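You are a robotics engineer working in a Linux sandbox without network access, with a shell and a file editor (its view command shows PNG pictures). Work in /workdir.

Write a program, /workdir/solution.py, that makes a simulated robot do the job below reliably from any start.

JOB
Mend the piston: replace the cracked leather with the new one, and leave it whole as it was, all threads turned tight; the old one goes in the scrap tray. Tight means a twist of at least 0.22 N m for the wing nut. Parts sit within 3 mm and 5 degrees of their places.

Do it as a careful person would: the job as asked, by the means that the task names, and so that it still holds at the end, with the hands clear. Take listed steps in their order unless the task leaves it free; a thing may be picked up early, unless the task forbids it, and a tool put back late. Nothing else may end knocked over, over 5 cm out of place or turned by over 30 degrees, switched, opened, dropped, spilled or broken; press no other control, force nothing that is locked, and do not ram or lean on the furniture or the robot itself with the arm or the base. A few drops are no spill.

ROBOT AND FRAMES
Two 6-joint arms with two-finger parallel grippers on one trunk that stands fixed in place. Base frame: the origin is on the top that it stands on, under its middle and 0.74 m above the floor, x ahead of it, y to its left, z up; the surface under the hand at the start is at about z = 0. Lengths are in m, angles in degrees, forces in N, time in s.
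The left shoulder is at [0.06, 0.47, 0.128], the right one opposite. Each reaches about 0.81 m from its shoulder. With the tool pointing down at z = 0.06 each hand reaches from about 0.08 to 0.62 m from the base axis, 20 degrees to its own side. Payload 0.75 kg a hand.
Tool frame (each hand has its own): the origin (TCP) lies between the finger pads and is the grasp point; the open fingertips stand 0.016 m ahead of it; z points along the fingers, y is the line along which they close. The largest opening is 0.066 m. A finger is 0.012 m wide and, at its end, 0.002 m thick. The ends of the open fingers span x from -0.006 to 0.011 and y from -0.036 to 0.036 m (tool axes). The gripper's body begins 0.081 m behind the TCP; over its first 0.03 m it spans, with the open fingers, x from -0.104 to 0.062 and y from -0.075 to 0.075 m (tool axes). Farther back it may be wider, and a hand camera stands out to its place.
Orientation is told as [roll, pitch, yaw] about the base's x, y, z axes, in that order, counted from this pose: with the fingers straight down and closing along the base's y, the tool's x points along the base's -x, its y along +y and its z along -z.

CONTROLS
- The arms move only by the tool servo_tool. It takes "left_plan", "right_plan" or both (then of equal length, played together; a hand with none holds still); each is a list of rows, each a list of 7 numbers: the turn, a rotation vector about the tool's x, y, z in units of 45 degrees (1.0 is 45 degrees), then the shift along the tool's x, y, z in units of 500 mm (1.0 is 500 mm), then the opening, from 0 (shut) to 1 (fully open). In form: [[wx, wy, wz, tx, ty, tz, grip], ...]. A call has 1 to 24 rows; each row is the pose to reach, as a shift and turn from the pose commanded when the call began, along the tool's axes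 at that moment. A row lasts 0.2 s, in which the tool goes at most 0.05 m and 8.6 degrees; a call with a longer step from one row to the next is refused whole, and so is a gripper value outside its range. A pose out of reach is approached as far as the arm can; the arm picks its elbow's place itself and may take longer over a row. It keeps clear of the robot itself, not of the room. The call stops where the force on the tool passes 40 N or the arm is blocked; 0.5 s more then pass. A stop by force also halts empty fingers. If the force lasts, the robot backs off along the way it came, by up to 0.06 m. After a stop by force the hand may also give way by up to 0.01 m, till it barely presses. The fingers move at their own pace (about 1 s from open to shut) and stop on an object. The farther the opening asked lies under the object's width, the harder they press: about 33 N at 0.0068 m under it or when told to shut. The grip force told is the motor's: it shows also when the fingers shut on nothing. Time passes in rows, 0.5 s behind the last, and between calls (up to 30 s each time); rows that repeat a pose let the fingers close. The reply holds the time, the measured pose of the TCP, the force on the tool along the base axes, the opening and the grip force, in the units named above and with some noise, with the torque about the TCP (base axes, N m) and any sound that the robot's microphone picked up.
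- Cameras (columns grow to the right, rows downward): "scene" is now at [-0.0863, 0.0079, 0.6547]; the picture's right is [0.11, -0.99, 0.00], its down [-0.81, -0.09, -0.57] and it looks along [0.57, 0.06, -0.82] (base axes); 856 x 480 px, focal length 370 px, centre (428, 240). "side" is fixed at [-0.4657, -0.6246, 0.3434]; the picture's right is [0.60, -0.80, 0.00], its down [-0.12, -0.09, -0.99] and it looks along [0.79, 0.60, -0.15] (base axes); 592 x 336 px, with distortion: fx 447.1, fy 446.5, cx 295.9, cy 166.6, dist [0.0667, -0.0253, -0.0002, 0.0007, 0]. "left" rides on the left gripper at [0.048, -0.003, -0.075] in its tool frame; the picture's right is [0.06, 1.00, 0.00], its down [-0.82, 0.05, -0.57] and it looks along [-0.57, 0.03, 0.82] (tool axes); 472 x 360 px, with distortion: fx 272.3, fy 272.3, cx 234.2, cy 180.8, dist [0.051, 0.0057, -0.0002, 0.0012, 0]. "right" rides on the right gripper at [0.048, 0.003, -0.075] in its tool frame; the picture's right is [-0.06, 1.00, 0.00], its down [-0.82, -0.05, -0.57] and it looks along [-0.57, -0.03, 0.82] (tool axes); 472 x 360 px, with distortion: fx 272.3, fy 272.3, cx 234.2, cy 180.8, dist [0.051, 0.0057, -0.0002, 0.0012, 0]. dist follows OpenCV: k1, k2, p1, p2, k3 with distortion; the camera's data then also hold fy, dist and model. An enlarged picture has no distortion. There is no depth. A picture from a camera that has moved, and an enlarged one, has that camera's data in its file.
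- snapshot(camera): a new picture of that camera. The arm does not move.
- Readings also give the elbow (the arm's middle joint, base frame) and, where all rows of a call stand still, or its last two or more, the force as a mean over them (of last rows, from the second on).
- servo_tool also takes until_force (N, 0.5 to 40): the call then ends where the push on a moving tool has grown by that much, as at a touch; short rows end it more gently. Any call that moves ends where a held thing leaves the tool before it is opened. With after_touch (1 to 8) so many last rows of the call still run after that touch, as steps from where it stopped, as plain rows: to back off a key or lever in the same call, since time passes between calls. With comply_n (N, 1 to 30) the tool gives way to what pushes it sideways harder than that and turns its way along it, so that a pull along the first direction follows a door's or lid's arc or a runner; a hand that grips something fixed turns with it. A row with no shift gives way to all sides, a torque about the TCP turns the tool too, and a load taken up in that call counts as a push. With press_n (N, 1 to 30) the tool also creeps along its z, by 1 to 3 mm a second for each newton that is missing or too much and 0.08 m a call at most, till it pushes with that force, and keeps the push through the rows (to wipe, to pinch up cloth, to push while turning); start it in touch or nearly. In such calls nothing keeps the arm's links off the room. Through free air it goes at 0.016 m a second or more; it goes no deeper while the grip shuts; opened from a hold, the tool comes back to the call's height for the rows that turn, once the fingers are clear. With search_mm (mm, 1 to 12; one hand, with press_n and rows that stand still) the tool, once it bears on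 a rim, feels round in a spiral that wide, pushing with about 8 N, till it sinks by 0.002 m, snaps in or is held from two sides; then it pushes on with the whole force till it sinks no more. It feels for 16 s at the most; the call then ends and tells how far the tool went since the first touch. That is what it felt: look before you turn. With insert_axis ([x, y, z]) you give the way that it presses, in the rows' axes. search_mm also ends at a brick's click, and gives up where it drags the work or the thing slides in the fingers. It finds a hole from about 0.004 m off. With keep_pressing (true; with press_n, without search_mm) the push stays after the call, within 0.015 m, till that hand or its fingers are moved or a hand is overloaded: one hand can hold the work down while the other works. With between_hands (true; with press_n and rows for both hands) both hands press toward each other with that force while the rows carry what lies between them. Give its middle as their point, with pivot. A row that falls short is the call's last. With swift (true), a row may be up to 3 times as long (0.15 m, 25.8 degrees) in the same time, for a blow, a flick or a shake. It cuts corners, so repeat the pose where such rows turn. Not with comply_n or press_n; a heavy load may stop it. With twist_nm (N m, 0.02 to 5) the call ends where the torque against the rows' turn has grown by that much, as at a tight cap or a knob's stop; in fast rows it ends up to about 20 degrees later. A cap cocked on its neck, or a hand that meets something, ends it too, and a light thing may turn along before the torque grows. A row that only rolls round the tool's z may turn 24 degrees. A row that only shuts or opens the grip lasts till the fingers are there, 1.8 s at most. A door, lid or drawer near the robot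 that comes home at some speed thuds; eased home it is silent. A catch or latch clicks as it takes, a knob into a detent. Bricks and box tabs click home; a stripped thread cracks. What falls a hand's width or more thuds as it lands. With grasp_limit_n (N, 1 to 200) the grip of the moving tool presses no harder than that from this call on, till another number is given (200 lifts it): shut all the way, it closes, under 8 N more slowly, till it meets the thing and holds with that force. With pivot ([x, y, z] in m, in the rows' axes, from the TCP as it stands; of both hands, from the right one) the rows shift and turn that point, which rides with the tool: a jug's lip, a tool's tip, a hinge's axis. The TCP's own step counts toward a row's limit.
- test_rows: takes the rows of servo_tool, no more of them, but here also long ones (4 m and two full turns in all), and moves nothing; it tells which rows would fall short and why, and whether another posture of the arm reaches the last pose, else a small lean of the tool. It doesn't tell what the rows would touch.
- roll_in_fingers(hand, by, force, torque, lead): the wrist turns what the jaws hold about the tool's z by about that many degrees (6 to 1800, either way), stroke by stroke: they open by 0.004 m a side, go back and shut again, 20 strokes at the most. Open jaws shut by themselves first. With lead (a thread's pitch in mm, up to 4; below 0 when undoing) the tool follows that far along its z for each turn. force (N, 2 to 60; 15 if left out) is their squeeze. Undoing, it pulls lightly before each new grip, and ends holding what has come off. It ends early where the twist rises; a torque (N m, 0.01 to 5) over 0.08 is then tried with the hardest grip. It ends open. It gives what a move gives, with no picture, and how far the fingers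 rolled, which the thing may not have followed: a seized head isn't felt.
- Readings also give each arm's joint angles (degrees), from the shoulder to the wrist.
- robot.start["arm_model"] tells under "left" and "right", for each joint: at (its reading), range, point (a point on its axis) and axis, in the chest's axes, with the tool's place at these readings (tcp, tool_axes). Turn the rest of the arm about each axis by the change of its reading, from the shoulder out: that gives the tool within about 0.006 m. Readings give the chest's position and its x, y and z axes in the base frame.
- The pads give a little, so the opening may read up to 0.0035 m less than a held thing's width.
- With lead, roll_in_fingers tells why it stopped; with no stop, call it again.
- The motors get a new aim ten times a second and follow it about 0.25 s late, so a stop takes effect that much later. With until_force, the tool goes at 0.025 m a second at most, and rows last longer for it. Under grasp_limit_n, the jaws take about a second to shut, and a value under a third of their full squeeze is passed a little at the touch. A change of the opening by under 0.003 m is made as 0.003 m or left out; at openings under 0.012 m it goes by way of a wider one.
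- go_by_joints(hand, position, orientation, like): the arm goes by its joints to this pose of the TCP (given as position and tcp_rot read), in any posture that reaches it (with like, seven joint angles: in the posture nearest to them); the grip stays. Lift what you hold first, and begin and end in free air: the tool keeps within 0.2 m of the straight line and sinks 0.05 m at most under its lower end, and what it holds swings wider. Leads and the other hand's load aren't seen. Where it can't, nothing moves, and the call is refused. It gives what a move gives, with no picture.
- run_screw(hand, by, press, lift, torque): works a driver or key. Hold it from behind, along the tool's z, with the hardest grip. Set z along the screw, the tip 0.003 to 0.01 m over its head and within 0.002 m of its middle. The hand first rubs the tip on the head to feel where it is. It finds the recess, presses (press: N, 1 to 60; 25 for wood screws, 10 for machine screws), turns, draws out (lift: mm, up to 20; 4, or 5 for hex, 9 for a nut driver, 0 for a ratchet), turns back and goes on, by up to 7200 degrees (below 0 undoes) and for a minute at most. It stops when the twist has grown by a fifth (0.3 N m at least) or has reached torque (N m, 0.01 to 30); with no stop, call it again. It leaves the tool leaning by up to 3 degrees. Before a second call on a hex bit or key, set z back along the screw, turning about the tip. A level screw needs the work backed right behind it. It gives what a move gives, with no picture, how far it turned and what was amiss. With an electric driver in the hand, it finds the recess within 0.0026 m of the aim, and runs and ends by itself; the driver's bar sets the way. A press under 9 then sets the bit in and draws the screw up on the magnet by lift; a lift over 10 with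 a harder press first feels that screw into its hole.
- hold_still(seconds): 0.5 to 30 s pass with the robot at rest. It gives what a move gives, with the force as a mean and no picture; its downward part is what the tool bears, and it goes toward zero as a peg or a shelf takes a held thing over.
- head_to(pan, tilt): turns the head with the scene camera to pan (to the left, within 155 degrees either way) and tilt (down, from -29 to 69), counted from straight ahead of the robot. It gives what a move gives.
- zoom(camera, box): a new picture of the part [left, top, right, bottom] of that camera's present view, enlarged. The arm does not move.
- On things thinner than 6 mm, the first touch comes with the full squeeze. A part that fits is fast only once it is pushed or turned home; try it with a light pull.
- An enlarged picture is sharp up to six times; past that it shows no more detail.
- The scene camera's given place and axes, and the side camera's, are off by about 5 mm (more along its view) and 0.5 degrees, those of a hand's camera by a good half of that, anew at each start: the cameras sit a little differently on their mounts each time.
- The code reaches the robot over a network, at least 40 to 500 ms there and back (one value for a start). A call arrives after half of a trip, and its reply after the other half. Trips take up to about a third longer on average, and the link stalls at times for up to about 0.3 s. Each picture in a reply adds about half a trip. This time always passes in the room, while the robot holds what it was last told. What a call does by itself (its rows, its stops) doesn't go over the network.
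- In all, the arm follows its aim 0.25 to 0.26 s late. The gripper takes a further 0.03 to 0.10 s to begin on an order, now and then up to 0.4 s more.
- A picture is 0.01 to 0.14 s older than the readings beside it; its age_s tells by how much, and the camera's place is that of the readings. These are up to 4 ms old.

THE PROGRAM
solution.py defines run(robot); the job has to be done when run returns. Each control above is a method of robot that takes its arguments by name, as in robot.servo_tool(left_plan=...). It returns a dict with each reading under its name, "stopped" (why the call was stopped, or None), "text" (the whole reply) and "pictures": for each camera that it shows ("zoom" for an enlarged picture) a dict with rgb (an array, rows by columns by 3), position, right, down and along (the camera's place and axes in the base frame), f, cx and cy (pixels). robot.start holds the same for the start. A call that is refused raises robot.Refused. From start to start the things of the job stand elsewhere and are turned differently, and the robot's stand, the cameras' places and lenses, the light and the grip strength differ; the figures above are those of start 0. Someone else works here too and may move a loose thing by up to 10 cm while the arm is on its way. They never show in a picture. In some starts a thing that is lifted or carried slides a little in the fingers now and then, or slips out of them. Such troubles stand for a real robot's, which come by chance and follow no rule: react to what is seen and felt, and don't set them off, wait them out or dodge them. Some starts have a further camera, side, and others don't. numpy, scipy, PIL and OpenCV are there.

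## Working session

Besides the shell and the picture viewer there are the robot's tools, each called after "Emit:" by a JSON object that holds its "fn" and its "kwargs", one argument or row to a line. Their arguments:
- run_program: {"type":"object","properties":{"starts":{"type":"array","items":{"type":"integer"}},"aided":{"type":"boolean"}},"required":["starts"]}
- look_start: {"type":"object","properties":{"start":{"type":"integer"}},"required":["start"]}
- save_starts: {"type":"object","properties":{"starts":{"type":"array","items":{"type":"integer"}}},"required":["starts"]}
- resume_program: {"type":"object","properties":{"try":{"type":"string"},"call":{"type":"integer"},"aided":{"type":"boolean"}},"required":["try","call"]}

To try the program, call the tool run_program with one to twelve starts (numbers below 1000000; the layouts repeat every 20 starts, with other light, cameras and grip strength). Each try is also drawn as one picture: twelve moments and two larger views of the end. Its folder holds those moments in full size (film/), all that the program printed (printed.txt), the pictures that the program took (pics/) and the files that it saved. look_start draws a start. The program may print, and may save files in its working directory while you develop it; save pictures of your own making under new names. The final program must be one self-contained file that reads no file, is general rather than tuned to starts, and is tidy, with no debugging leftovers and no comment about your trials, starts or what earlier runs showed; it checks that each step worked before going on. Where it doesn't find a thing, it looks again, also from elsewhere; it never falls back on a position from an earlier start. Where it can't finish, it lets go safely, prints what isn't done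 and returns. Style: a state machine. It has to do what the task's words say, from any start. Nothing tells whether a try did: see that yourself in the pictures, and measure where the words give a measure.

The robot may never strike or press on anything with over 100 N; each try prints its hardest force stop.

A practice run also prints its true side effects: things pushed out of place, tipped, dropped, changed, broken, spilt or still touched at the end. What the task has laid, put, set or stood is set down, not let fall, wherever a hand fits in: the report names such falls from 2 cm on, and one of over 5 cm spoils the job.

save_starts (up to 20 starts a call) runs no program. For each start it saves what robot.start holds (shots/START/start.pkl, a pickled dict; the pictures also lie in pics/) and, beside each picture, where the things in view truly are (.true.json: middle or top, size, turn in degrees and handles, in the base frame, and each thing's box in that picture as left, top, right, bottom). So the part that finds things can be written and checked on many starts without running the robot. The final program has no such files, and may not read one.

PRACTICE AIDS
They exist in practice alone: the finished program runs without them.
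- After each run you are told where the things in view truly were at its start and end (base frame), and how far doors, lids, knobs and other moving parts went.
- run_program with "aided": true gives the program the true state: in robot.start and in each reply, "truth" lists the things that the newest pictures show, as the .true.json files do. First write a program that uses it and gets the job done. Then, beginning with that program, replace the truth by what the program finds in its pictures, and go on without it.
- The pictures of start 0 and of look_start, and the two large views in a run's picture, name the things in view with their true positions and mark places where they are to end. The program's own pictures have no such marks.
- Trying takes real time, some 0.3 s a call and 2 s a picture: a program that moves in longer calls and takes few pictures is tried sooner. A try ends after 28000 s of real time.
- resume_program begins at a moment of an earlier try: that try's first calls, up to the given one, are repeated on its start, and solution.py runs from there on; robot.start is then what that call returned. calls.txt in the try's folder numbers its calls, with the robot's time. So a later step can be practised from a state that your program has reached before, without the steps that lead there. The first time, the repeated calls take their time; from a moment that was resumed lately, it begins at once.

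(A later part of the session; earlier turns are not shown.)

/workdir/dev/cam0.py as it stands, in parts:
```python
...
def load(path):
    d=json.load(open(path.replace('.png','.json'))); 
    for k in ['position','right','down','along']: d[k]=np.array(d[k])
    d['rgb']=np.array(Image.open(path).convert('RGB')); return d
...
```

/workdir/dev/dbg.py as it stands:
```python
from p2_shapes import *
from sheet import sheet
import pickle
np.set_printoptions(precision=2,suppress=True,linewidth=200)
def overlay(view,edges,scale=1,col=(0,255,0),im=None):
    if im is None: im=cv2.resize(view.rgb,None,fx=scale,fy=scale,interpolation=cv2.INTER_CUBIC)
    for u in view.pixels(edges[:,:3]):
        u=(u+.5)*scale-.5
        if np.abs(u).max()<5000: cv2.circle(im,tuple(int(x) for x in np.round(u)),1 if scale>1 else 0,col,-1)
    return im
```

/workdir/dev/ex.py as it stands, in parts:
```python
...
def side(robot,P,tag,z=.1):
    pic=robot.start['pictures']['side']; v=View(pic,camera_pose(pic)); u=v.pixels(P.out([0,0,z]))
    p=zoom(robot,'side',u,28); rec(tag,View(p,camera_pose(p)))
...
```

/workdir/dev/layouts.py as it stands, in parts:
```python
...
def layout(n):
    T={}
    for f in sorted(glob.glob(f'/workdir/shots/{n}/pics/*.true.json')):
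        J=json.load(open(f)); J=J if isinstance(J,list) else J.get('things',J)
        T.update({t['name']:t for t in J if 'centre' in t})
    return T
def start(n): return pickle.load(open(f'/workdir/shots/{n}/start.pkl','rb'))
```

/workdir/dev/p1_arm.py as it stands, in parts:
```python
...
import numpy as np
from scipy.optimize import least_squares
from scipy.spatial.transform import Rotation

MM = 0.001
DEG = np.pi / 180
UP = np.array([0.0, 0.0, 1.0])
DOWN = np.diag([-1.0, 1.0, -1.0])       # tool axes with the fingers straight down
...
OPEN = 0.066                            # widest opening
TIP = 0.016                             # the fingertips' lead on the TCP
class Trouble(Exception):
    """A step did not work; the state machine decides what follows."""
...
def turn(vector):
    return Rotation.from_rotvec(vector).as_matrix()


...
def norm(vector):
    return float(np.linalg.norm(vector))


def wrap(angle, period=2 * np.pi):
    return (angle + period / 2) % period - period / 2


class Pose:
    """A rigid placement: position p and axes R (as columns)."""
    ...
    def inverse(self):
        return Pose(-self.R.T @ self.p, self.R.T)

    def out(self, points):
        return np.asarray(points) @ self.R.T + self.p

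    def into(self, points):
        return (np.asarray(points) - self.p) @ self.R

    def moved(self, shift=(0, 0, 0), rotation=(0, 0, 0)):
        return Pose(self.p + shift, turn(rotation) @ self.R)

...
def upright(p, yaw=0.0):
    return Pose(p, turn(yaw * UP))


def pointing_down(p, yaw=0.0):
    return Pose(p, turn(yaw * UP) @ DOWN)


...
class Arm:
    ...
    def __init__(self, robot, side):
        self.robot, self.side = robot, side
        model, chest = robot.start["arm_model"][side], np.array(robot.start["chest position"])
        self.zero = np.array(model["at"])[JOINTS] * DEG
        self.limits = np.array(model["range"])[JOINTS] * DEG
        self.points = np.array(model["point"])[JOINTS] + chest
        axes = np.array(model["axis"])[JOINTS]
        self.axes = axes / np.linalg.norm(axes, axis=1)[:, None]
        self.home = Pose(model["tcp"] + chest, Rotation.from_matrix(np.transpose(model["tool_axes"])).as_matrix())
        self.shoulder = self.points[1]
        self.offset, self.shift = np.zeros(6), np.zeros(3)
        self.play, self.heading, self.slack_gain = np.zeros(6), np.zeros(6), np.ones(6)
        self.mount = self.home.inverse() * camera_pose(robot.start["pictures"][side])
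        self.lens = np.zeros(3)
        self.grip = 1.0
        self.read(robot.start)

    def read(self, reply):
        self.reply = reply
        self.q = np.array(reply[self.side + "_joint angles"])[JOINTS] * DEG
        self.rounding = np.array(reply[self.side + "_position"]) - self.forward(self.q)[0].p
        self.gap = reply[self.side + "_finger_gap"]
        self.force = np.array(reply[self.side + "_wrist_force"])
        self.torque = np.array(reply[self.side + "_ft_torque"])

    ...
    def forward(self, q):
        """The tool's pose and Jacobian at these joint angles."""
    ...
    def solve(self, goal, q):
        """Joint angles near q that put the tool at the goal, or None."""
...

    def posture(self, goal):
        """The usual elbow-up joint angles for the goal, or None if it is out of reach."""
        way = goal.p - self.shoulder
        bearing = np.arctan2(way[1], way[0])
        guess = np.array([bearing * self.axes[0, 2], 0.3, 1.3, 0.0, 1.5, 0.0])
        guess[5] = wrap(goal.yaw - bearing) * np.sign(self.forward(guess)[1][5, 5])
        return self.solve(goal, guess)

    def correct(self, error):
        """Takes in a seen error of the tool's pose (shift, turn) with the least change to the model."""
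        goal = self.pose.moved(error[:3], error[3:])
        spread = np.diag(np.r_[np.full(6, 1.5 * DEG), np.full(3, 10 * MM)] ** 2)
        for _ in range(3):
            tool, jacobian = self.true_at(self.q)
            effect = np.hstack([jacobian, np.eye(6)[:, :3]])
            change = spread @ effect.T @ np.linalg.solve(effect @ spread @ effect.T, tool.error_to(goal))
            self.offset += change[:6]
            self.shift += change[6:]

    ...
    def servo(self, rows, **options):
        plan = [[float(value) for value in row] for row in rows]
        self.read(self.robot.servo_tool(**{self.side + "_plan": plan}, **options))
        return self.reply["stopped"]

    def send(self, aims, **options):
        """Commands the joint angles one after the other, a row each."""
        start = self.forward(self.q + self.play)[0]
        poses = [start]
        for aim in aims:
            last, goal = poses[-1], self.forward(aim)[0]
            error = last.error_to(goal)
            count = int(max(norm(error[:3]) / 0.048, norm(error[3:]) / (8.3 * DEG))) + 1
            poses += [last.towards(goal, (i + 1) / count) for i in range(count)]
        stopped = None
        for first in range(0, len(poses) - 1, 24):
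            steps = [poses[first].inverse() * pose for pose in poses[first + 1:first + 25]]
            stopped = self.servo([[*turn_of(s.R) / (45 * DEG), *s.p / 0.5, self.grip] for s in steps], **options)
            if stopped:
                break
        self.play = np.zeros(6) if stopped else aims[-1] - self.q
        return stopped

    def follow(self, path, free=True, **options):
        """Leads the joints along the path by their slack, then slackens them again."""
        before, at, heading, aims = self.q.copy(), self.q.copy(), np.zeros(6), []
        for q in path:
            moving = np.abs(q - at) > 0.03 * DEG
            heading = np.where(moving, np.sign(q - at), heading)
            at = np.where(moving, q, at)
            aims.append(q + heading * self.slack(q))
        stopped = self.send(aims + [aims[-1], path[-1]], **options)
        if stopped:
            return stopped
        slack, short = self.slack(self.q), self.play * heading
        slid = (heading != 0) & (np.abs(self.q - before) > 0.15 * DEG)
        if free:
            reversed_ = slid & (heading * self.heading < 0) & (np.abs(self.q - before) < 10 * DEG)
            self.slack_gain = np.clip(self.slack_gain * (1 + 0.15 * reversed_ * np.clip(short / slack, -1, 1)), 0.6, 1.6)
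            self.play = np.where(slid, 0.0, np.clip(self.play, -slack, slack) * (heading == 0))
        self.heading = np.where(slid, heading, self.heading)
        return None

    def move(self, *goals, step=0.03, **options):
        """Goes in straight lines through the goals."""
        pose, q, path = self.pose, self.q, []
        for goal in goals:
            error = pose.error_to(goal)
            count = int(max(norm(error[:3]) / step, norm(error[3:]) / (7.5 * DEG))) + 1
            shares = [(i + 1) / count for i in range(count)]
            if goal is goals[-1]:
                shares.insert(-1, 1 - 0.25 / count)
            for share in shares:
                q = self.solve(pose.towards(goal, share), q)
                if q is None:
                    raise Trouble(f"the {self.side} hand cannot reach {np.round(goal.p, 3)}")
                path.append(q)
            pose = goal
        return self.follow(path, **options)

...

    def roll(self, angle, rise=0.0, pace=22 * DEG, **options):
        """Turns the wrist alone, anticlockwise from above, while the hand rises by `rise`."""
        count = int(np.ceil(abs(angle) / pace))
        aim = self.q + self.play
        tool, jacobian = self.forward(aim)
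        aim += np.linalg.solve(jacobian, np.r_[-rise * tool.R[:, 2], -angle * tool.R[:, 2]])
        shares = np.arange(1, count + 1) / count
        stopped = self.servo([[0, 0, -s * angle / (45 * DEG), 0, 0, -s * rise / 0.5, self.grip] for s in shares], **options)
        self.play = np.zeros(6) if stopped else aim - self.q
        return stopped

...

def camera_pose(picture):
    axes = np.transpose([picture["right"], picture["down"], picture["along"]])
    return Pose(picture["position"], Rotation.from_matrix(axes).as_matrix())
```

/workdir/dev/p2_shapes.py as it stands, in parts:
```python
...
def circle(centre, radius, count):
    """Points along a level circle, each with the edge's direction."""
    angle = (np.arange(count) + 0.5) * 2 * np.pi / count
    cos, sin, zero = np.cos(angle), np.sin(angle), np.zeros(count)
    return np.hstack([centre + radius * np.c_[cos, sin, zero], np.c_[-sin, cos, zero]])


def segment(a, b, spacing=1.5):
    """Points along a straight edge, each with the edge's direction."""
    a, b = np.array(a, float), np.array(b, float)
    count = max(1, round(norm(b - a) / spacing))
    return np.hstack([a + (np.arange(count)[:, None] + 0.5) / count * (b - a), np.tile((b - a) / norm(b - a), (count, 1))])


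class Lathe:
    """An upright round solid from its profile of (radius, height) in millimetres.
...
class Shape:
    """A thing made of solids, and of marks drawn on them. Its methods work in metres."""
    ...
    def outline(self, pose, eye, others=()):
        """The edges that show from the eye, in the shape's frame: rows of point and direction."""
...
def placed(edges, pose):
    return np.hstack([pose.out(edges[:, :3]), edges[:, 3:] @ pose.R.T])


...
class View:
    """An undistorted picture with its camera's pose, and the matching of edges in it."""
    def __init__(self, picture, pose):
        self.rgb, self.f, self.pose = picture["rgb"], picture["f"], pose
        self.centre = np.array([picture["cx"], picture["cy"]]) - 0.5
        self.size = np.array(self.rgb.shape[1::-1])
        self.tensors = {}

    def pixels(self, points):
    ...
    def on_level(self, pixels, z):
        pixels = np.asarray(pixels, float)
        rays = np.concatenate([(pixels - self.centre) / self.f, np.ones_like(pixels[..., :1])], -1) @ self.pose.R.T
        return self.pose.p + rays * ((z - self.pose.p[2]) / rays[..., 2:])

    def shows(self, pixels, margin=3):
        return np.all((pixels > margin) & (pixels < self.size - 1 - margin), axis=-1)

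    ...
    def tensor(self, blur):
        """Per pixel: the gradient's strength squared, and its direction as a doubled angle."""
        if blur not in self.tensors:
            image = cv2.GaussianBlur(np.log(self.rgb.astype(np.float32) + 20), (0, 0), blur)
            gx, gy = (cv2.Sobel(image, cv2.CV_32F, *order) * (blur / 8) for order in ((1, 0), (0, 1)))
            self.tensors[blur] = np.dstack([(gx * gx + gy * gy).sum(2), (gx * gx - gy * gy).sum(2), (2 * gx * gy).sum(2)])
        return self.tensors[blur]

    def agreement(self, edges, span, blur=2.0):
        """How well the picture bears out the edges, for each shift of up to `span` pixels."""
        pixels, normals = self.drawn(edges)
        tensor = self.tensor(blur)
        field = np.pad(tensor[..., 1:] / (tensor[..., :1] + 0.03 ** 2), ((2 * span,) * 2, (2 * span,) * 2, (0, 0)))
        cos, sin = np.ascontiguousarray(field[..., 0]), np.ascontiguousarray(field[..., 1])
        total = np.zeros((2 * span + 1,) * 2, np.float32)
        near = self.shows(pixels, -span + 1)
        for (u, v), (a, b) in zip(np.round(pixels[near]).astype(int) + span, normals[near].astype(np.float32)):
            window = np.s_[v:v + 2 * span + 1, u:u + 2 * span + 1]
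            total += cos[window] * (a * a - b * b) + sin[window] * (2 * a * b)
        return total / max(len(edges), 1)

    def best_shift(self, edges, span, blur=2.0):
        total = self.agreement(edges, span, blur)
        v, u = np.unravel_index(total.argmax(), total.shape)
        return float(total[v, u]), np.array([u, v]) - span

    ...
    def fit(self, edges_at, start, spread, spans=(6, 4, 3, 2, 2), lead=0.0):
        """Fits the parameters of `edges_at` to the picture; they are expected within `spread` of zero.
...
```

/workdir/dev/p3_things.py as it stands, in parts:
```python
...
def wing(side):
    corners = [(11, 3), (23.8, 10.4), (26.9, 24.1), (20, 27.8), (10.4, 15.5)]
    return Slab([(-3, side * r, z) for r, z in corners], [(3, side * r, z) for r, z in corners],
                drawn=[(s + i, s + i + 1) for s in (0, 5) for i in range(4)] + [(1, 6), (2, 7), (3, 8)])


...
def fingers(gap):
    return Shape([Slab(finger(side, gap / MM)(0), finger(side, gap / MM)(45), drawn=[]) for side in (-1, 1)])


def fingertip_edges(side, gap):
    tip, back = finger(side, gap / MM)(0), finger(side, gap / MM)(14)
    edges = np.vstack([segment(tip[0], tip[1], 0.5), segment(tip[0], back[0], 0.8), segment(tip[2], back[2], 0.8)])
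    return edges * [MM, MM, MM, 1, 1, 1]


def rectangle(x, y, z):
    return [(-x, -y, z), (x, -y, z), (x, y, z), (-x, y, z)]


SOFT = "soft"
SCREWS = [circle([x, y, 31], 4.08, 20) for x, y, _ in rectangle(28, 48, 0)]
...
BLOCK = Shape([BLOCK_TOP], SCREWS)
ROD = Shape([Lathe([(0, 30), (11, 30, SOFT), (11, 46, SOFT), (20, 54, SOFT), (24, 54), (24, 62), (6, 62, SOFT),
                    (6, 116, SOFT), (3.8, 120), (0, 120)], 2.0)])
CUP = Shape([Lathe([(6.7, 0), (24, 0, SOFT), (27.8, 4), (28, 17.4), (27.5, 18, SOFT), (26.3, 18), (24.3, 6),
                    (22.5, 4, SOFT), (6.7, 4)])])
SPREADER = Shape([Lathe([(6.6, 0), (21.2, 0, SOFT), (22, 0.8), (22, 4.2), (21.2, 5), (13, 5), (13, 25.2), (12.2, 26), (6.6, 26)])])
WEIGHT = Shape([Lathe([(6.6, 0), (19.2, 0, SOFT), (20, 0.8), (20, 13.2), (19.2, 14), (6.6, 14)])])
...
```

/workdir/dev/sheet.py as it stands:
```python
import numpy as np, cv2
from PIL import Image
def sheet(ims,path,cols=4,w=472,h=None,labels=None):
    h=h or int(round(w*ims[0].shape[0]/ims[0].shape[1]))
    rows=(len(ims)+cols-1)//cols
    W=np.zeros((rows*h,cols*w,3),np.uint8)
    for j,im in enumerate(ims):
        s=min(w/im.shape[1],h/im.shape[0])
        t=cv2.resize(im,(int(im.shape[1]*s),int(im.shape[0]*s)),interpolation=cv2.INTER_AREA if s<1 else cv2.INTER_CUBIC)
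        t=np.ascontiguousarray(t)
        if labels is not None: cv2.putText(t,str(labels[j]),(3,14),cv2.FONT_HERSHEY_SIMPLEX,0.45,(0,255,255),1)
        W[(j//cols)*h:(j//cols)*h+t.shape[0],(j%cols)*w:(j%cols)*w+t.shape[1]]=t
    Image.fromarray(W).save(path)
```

View /workdir/pics/a.png

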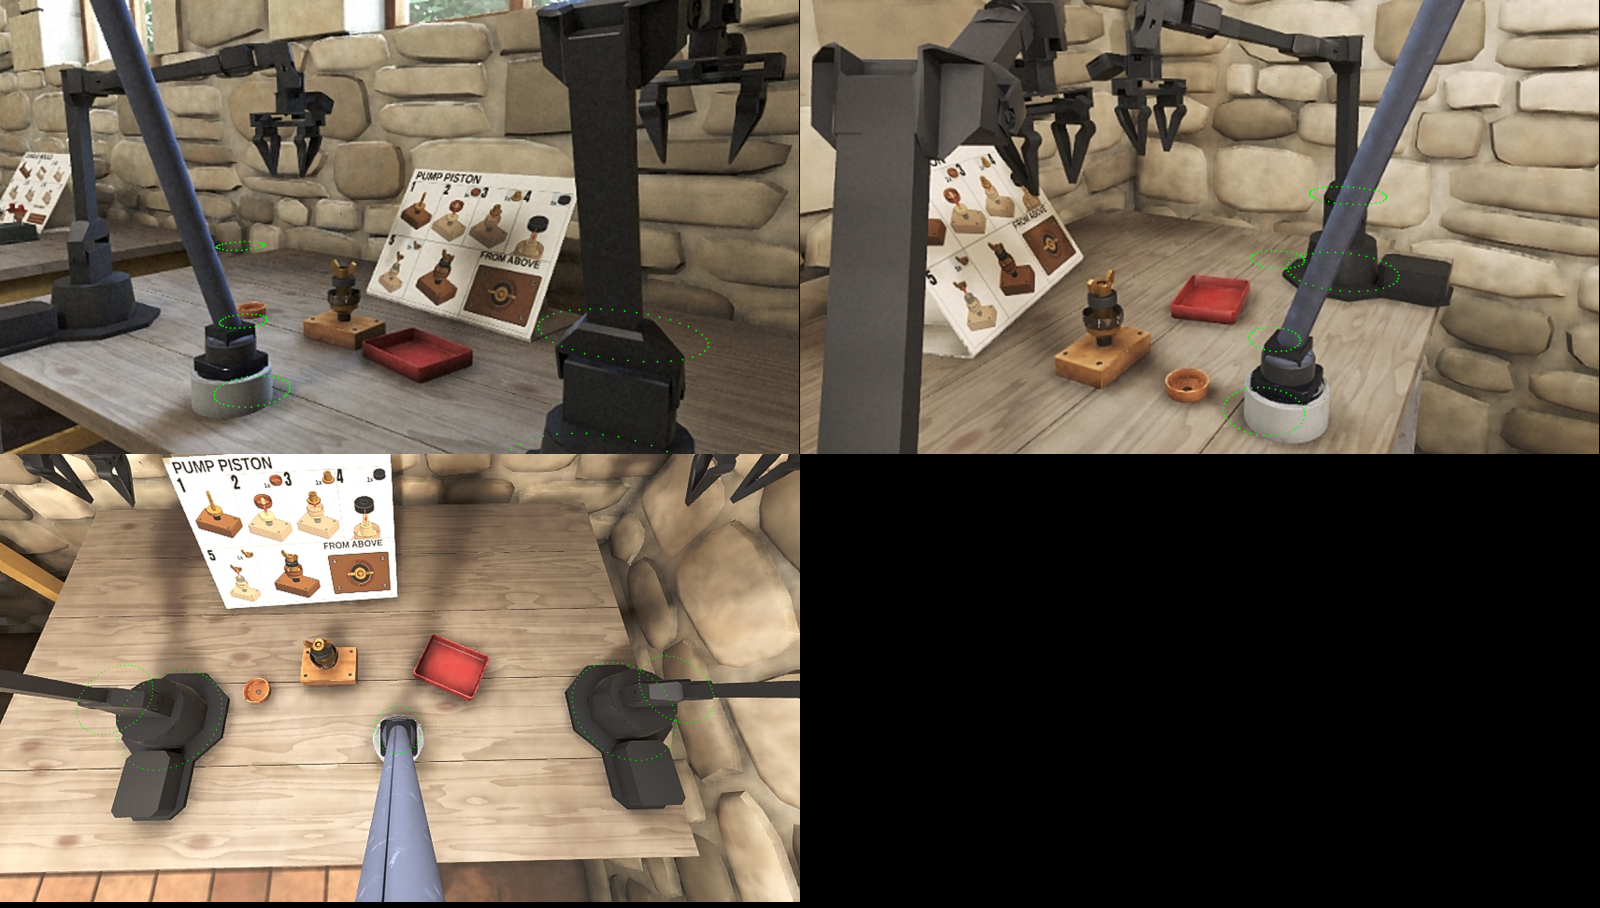

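```bash
cd /workdir/dev; mkdir -p old; cp p?_*.py ex.py old/; python3 - <<'E'
s=open('p1_arm.py').read()
s=s.replace('''def pointing_down(p, yaw=0.0):
    return Pose(p, turn(yaw * UP) @ DOWN)
''','''def pointing_down(p, yaw=0.0, lean=0.0):
    """A hand's pose; `lean` tips the fingers away from the hand's camera."""
    return Pose(p, turn(yaw * UP) @ turn([0, -lean, 0]) @ DOWN)


def camera_pose(picture):
    axes = np.transpose([picture["right"], picture["down"], picture["along"]])
    return Pose(picture["position"], Rotation.from_matrix(axes).as_matrix())
''')
s=s[:s.rindex('\n\ndef camera_pose')]
s=s.replace('from scipy.optimize import least_squares\n','')
s=s.replace('''        self.shoulder = self.points[1]
''','''        self.shoulder, self.wrist = self.points[1], self.home.into(self.points[4])
        bent = np.r_[self.zero[:2], 29 * DEG, self.zero[3:]]
        self.stretch = norm(self.forward(bent)[0].out(self.wrist) - self.shoulder)
''')
s=s.replace('''        self.mount = self.home.inverse() * camera_pose(robot.start["pictures"][side])
        self.lens = np.zeros(3)
        self.grip = 1.0
''','''        self.mount = self.read_mount = self.home.inverse() * camera_pose(robot.start["pictures"][side])
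        self.calibrated = False
        self.grip, self.load, self.held = 1.0, None, None
''')
a=s.index('    def posture('); b=s.index('    def correct(')
s=s[:a]+'''    def spare(self, pose):
        """How much farther the arm could stretch from this pose."""
        return self.stretch - norm(pose.out(self.wrist) - self.shoulder - self.shift)

    def within_reach(self, pose):
        """The pose, drawn level towards the shoulder as far as the arm needs."""
        way = pose.out(self.wrist) - self.shoulder - self.shift
        excess = norm(way[:2]) - np.sqrt(self.stretch ** 2 - way[2] ** 2)
        return pose.moved(-max(excess, 0.0) * np.r_[way[:2], 0] / norm(way[:2]))

    def bearing(self, point):
        return float(np.arctan2(*(point - self.shoulder)[1::-1]))

    def roll_at(self, pose):
        """The last joint's angle in this pose, near enough."""
        return wrap(pose.yaw - self.bearing(pose.out(self.wrist)))

'''+s[b:]
a=s.index('    def roll(self');
s=s[:a]+'''    def press(self, goal, step=0.004):
        """Goes to a goal that may lie beyond a contact, then eases off. Gives the height left over."""
        self.move(goal, step=step, free=False)
        left = self.pose.p[2] - goal.p[2]
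        self.send([self.q])
        return left

    def roll(self, angle, rise=0.0, pace=22 * DEG, rest=0, **options):
        """Turns the wrist alone, anticlockwise from above, while the hand rises by `rise`."""
        aim = self.q + self.play
        tool, jacobian = self.forward(aim)
        aim += np.linalg.solve(jacobian, np.r_[-rise * tool.R[:, 2], 0, 0, 0])
        aim[5] += angle
        count = max(1, int(np.ceil(abs(angle) / pace)))
        shares = np.minimum(np.arange(1, count + rest + 1) / count, 1)
        stopped = self.servo([[0, 0, -s * angle / (45 * DEG), 0, 0, -s * rise / 0.5, self.grip] for s in shares], **options)
        self.play = np.zeros(6) if stopped else aim - self.q
        return stopped

    def jaws(self, opening):
        self.grip = float(np.clip(opening / OPEN, 0, 1))
        before = self.q
        stopped = self.servo([[0, 0, 0, 0, 0, 0, self.grip]])
        self.play = np.zeros(6) if stopped else self.play + before - self.q

    def grips(self, part):
        return self.grip == 0 and abs(self.gap - part.width) < 3.5 * MM

    def release(self, opening=OPEN):
        self.load = None
        self.jaws(opening)
'''
s=s.replace('''        if stopped:
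            return stopped
        slack, short''','''        if self.load and not self.grips(self.load):
            raise Trouble(f"the {self.load.name} has left the {self.side} hand")
        if stopped and free:
            raise Trouble(f"the {self.side} arm was stopped: {stopped}")
        if stopped:
            return
        slack, short''').replace('''        self.heading = np.where(slid, heading, self.heading)
        return None
''','''        self.heading = np.where(slid, heading, self.heading)
''').replace("        return self.follow(path, **options)","        self.follow(path, free)").replace("def move(self, *goals, step=0.03, **options):","def move(self, *goals, step=0.03, free=True):").replace("def follow(self, path, free=True, **options):","def follow(self, path, free):").replace("self.send(aims + [aims[-1], path[-1]], **options)","self.send(aims + [aims[-1], path[-1]])").replace("def send(self, aims, **options):","def send(self, aims):").replace("self.grip] for s in steps], **options)","self.grip] for s in steps])")
open('p1_arm.py','w').write(s)

s=open('p2_shapes.py').read()
s=s.replace('''        self.tensors = {}
''','''        self.tensors, self.fields = {}, {}
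''').replace('''        tensor = self.tensor(blur)
        field = np.pad(tensor[..., 1:] / (tensor[..., :1] + 0.03 ** 2), ((2 * span,) * 2, (2 * span,) * 2, (0, 0)))
        cos, sin = np.ascontiguousarray(field[..., 0]), np.ascontiguousarray(field[..., 1])
''','''        if (blur, span) not in self.fields:
            power, cos, sin = np.moveaxis(self.tensor(blur), -1, 0)
            self.fields = {(blur, span): [np.pad(part / (power + 0.03 ** 2), 2 * span) for part in (cos, sin)]}
        cos, sin = self.fields[blur, span]
''').replace('''    def shows(self''','''    def scale(self, point):
        """Pixels per metre at this point."""
        return self.f / self.pose.into(point)[2]

    def shows(self''')
open('p2_shapes.py','w').write(s)

s=open('p3_things.py').read()
s=s[:s.index('NUT = ')]+'''HUB = Shape([Lathe([(6.25, 0), (11.7, 0, SOFT), (12.5, 0.8), (12.5, 15.2), (11.7, 16), (6.25, 16)], 1.2)])
NUT = Shape(HUB.solids + [wing(-1), wing(1)])
TRAY = Shape([], frame(69, 54, 25, 4) + frame(64, 49, 25, 4))
LEAFLET_SLOPE = 54 * DEG
LEAFLET = Shape([], [segment(*ends, 12) for ends in (((0, -210, 0), (0, 210, 0)), ((0, -210, 0), (190, -210, 262)),
                                                     ((0, 210, 0), (190, 210, 262)), ((190, -210, 262), (190, 210, 262)))])

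ROD_TIP = 0.120         # the rod's top
THREAD_TOP = 0.116      # the nut's underside where it leaves the thread
PITCH = 1.75 * MM
TIGHT = 0.55            # N m as read at the wrist: the twist asked for, with room for friction and noise
TRAY_FLOOR = 0.004


class Part:
    """A loose part of the piston. Measures are given in millimetres.

    seat: its underside's height on the rod; width: what the fingers close on;
    grip: the fingertips' height over its underside; opening: the jaws' opening beside the rod.
    """

    def __init__(self, name, shape, seat, radius, height, width, grip, opening):
        self.name, self.shape = name, shape
        self.seat, self.radius, self.height, self.width, self.grip, self.opening = (
            np.array([seat, radius, height, width, grip, opening]) * MM)
        self.pose = None

    def grasp(self, at, yaw, lean=0.0):
        """The hand's pose for taking the part where it stands."""
        pinch = at.p + (self.grip + 6 * MM + 8 * MM * np.sin(abs(lean))) * UP
        return pointing_down(pinch, yaw, lean) * Pose([0, 0, 6 * MM - TIP])
'''
s=s.replace('''SOFT = "soft"''','''def frame(x, y, z, spacing):
    corners = rectangle(x, y, z)
    return [segment(a, b, spacing) for a, b in zip(corners, corners[1:] + corners[:1])]


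SOFT = "soft"''')
open('p3_things.py','w').write(s)
E
cat > p4_see.py <<'E'
from p3_things import *


# ---------------------------------------------------------------- seeing

def zoom(robot, camera, local, radius):
    """An enlarged picture of a ball around a point, given in the camera's frame."""
    plain = robot.start["pictures"][camera]
    size = np.array(plain["rgb"].shape[1::-1])
    half = size / 2 * np.clip(2 * plain["f"] * radius / local[2] / size[1], 1 / 6, 1)
    middle = np.clip(local[:2] / local[2] * plain["f"] + [plain["cx"], plain["cy"]], half, size - half)
    box = np.round(np.r_[middle - half, middle + half]).astype(int)
    return robot.zoom(camera=camera, box=box.tolist())["pictures"]["zoom"]


def hand_view(arm, centre, radius):
    """The hand camera's view of a ball around this point of the bench."""
    picture = zoom(arm.robot, arm.side, (arm.pose * arm.mount).into(centre), radius)
    read_tool = camera_pose(picture) * arm.read_mount.inverse()
    hand = arm.pose * arm.forward(arm.q)[0].moved(arm.rounding).inverse() * read_tool
    view = View(picture, hand * arm.mount)
    view.hand = hand
    view.screens = [(fingers(arm.gap), hand)] + ([(arm.load.shape, hand * arm.held)] if arm.load else [])
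    return view


def nudged(pose, x):
    return pose.moved(x[:3], x[3:6])


def matches(view, shape, guesses, reach, screens, blur=2.0):
    """Slides each guess by up to `reach` on its level to where the picture agrees most; best first."""
    guesses = [guess for guess in guesses if view.scale(guess.p) > 0 and view.shows(view.pixels(guess.p), -40)]
    span = int(reach * np.median([view.scale(guess.p) for guess in guesses])) + 1 if guesses else 0
    found = []
    for guess in guesses:
        edges = placed(shape.outline(guess, view.pose.p, screens), guess)
        if len(edges) > 40:
            score, shift = view.best_shift(edges, span, blur)
            middle = edges[:, :3].mean(0)
            found.append((score, guess.moved(view.on_level(view.pixels(middle) + shift, middle[2]) - middle)))
    return sorted(found, key=lambda match: -match[0])


def refine(view, shape, pose, spread, screens):
    """Fits the shape's pose to the picture. Gives it, and the share of its edges that are borne out."""
    x, borne = np.zeros(6), []
    for spans in ((5, 4, 3), (3, 2, 2)):
        edges = shape.outline(nudged(pose, x), view.pose.p, screens)
        if len(edges) < 40:
            return pose, 0.0
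        x, borne = view.fit(lambda x: placed(edges, nudged(pose, x)), x, spread, spans)
    return nudged(pose, x), float(np.sum(borne) / len(edges))


def spread_of(across, height, tilt, yaw):
    return np.r_[across * MM, across * MM, height * MM, tilt * DEG, tilt * DEG, yaw * DEG]


def turned(pose, step, whole=180):
    return [pose.moved(rotation=angle * DEG * UP) for angle in np.arange(0, whole, step)]


def around(pose, step, count):
    """Poses on a level grid, `count` steps to each side."""
    steps = np.arange(-count, count + 1) * step
    return [pose.moved([x, y, 0]) for x in steps for y in steps]


def find_standing(view, shape, guesses, reach, screens, spread):
    """The pose of a round part or of the nut, standing near one of the guesses."""
    best = (None, 0.0)
    for _, pose in matches(view, HUB if shape is NUT else shape, guesses, reach, screens)[:3]:
        closer = matches(view, shape, turned(pose, 6) if shape is NUT else [pose], 3 * MM, screens, 1.5)
        if closer:
            best = max(best, refine(view, shape, closer[0][1], spread, screens), key=lambda fit: fit[1])
    return best


def find_held(view, shape, held):
    """The pose of a part between the fingers, which may have slid or tipped since it was at `held`."""
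    pinch, screens = Pose([0, 0, TIP - 6 * MM]), view.screens[:1]
    guesses = [view.hand * pinch.moved([0, 0, slide * MM], [0, tip * DEG, 0]) * pinch.inverse() * held
               for slide in (-3, 0, 3, 6) for tip in (-16, -8, 0, 8, 16)]
    fits = [refine(view, shape, pose, spread_of(3, 3, 3, 6), screens) for _, pose in matches(view, shape, guesses, 6 * MM, screens)[:4]]
    pose, borne = max(fits, key=lambda fit: fit[1], default=(view.hand * held, 0.0))
    return view.hand.inverse() * pose, borne


def fit_fingertips(view, gap):
    """Where the camera truly sits on the hand: its shift from where it was thought to."""
    tips = [placed(fingertip_edges(side, gap), view.hand) for side in (-1, 1)]
    lead = np.vstack([np.tile(view.best_shift(tip, 32, 1.5)[1], (len(tip), 1)) for tip in tips])
    edges = np.vstack(tips)
    x, borne = view.fit(lambda x: edges - np.r_[view.hand.R @ x, 0, 0, 0], np.zeros(3), [10 * MM] * 3, (4, 3, 2), lead)
    return x, borne.mean()


def piston_members(piston, stack):
    return [(BLOCK, piston), (ROD, piston)] + [(shape, piston * at) for shape, at in stack]


def piston_edges(view, piston, stack):
    """The edges of the block and of all that stands on it, in the piston's frame."""
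    members = piston_members(piston, stack)
    edges = [placed(shape.outline(at, view.pose.p, members[:i] + members[i + 1:] + view.screens), piston.inverse() * at)
             for i, (shape, at) in enumerate(members)]
    return edges[0], np.vstack(edges[1:])


def fit_piston(view, piston, stack, wide=False):
    """The piston's pose as this view has it, and which of its edges are borne out.

    `stack` lists (shape, pose on the piston). A wide search allows for an arm that is not calibrated.
    """
    block, tall = piston_edges(view, piston, stack)
    x, spread = np.zeros(6), spread_of(4, 4, 0.7, 0.7)
    if wide:
        spread = spread_of(40, 40, 4, 4)
        tries = [np.r_[share * (view.pose.p - piston.p), yaw * DEG * UP]
                 for yaw in range(-10, 11, 2) for share in (-0.06, -0.03, 0, 0.03, 0.06)]
        found = [view.best_shift(placed(block, nudged(piston, t)), 90) for t in tries]
        best = int(np.argmax([score for score, _ in found]))
        x, _ = view.fit(lambda x: placed(block, nudged(piston, x)), tries[best], spread, (8, 6, 4, 3), found[best][1])
    top = tall[tall[:, 2] > tall[:, 2].max(initial=0) - 20 * MM]
    shifts = [view.best_shift(placed(edges, nudged(piston, x)), span, 1.5)[1] for edges, span in ((block, 10), (top, 30 if wide else 10))]
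    edges = np.vstack([block, tall])
    share = np.clip((edges[:, 2:3] - 30 * MM) / (90 * MM), 0, 1)
    x, borne = view.fit(lambda x: placed(edges, nudged(piston, x)), x, spread, (4, 3, 2, 2), (1 - share) * shifts[0] + share * shifts[1])
    return nudged(piston, x), borne


def warmth(rgb):
    """How far a colour leans to orange."""
    return np.log((rgb[..., 0] + 8.0) / (rgb[..., 2] + 8.0))


def is_orange(view, cup):
    """Tells the new leather from the old, by its rim against the picture's border."""
    pixels = view.pixels(cup.out(circle([0, 0, 18], 26.9, 60)[:, :3] * MM))
    u, v = np.round(pixels[view.shows(pixels)]).astype(int).T
    border = np.vstack([view.rgb[2], view.rgb[-3], view.rgb[:, 2], view.rgb[:, -3]])
    return np.median(warmth(view.rgb[v, u])) - np.percentile(warmth(border), 30) > 0.35


def red_patches(view):
    """Guesses of the tray's pose, from patches of red on the table; largest first."""
    red, green, blue = np.moveaxis(np.log(cv2.blur(view.rgb, (3, 3)) + 8.0), -1, 0)
    redness = (red - green) - 1.3 * np.maximum(green - blue - np.median(green - blue), 0)
    count, labels, stats, _ = cv2.connectedComponentsWithStats((redness - np.median(red - green) > 0.4).astype(np.uint8))
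    guesses = []
    for label in 1 + np.argsort(-stats[1:, cv2.CC_STAT_AREA])[:4]:
        points = view.on_level(np.argwhere(labels == label)[:, ::-1], 0.014)[:, :2]
        middle, sides, _ = cv2.minAreaRect(points.astype(np.float32))
        if 0.05 < min(sides) and max(sides) < 0.22:
            guesses.append(upright([*middle, 0]))
    return guesses
E
python3 - <<'E'
s=open('/workdir/dev/p2_shapes.py').read()
s=s.replace("        self.tensors, self.fields = {}, {}\n","        self.tensors, self.fields = {}, {}\n        self.hand, self.screens = None, []\n")
open('/workdir/dev/p2_shapes.py','w').write(s)
E
cat > t_scene.py <<'E'
from dbg import *; from p4_see import *; from layouts import *
import time
STACK=[(CUP,upright([0,0,.062])),(SPREADER,upright([0,0,.066])),(WEIGHT,upright([0,0,.092])),(HUB,upright([0,0,.106]))]
def grid(x0,x1,y0,y1,step): return [upright([x,y,0]) for x in np.arange(x0,x1+1e-6,step) for y in np.arange(y0,y1+1e-6,step)]
ims=[]
for n in range(20):
    s=start(n); T=layout(n); p=s['pictures']['scene']; v=View(p,camera_pose(p)); t0=time.time(); out=[n]
    g=lambda k:np.array(T[k]['centre'][:2]) if k in T else np.full(2,np.nan)
    m=matches(v,CUP,grid(.06,.6,-.42,.48,.06),.04,[],1.0); out+=['cup',round(m[0][0],2),(m[0][1].p[:2]-g('new leather'))*1e3,[round(s_,2) for s_,q in m if norm(q.p-m[0][1].p)>.02][:1],is_orange(v,m[0][1])]
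    tr=red_patches(v); m2=matches(v,TRAY,[q for t in tr for q in turned(t,4)],.02,[],1.0); q,b=refine(v,TRAY,m2[0][1],spread_of(10,1,.3,5),[]); out+=['tray',len(tr),round(m2[0][0],2),round(b,2),(q.p[:2]-g('scrap tray'))*1e3]
    t1=time.time()
    m3=matches(v,LEAFLET,[q.moved(rotation=a*DEG*UP) for q in grid(.3,.7,-.4,.5,.1) for a in range(-39,40,3)],.07,[],2.0); L=m3[0][1]; out+=['leaf',round(m3[0][0],2),(L.out([.095,0,0])[:2]-g('piston leaflet'))*1e3,round(L.yaw/DEG-90-T.get('piston leaflet',{}).get('yaw',0)),round(t1-t0,1),round(time.time()-t1,1)]
    print(*out)
    ims.append(overlay(v,np.vstack([placed(TRAY.outline(q,v.pose.p),q),placed(LEAFLET.outline(L,v.pose.p),L)]),2)[:640,400:1300])
sheet(ims[:8],'../pics/a.png',cols=4,w=450)
E
python3 t_scene.py
```

```text
0 cup 0.74 [6.99 3.  ] [0.43] True tray 1 0.75 0.75 [7.31 1.56] leaf 0.73 [-9.01  5.67] 0 0.8 1.6
1 cup 0.75 [4.64 1.68] [0.48] True tray 1 0.65 0.65 [-4.59  0.54] leaf 0.58 [-10.72 -13.71] -2 0.7 1.7
2 cup 0.79 [-7.79  2.15] [0.48] False tray 1 0.76 0.81 [-13.73   2.52] leaf 0.49 [-41.63  -1.84] 1 0.8 1.5
3 cup 0.74 [-1.35  5.65] [0.45] True tray 1 0.72 0.69 [-5.29  4.16] leaf 0.58 [0.32 1.87] -1 0.8 1.6
4 cup 0.75 [5.61 8.95] [0.43] True tray 1 0.74 0.66 [-5.27  8.96] leaf 0.46 [10.17  4.04] 0 0.8 1.5
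5 cup 0.66 [ 5.52 -4.45] [0.43] True tray 1 0.67 0.62 [-2.5   3.29] leaf 0.56 [ 0.39 -0.3 ] 1 0.8 1.6
6 cup 0.75 [ 1.9 -4.3] [0.56] True tray 1 0.79 0.65 [nan nan] leaf 0.64 [0.89 4.1 ] 0 0.8 1.3
7 cup 0.72 [ 0.46 -3.48] [0.42] True tray 1 0.81 0.74 [-4.9  3.8] leaf 0.51 [-8.3  -1.35] 1 0.8 1.6
8 cup 0.63 [-1.95 -4.24] [0.41] True tray 1 0.76 0.62 [nan nan] leaf 0.83 [nan nan] -72 0.8 1.6
9 cup 0.59 [5.32 2.83] [0.44] True tray 1 0.73 0.76 [-3.94 10.79] leaf 0.56 [-13.22  -2.53] -5 0.8 1.7
10 cup 0.74 [ 7.99 -7.27] [0.46] True tray 1 0.72 0.68 [ 6.26 -5.09] leaf 0.54 [12.36 -5.63] -1 0.8 1.5
11 cup 0.7 [ 6.92 -7.21] [0.39] True tray 1 0.81 0.7 [ 0.76 -5.31] leaf 0.67 [-21.24   0.27] 1 0.8 1.6
12 cup 0.78 [5.44 1.66] [0.44] True tray 1 0.68 0.67 [nan nan] leaf 0.7 [-13.97  -0.5 ] 1 0.8 1.6
13 cup 0.73 [-8.55  4.02] [0.49] True tray 1 0.77 0.59 [-8.06  3.98] leaf 0.65 [-27.34  -0.72] -4 0.8 1.6
14 cup 0.75 [-4.72  3.95] [0.44] True tray 1 0.63 0.61 [-1.95  1.4 ] leaf 0.51 [ -3.68 -19.85] -3 0.8 1.6
15 cup 0.77 [-2.84  0.44] [0.48] True tray 1 0.77 0.74 [nan nan] leaf 0.8 [-30.79  -1.05] 5 0.8 1.7
16 cup 0.77 [-2.38 -8.7 ] [0.43] True tray 1 0.77 0.68 [-7.78 -3.18] leaf 0.56 [-35.14 -16.6 ] 2 0.8 1.6
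17 cup 0.79 [-1.71  0.47] [0.44] True tray 1 0.8 0.6 [-3.93  6.38] leaf 0.43 [-5.18  3.38] 1 0.8 1.4
18 cup 0.73 [4.04 4.51] [0.42] False tray 1 0.8 0.71 [-2.21  6.33] leaf 0.51 [-1.26 -1.77] 1 0.9 1.5
19 cup 0.72 [3.82 0.76] [0.45] True tray 1 0.66 0.61 [-0.03  2.49] leaf 0.64 [-17.74  16.35] 0 0.8 1.6
```

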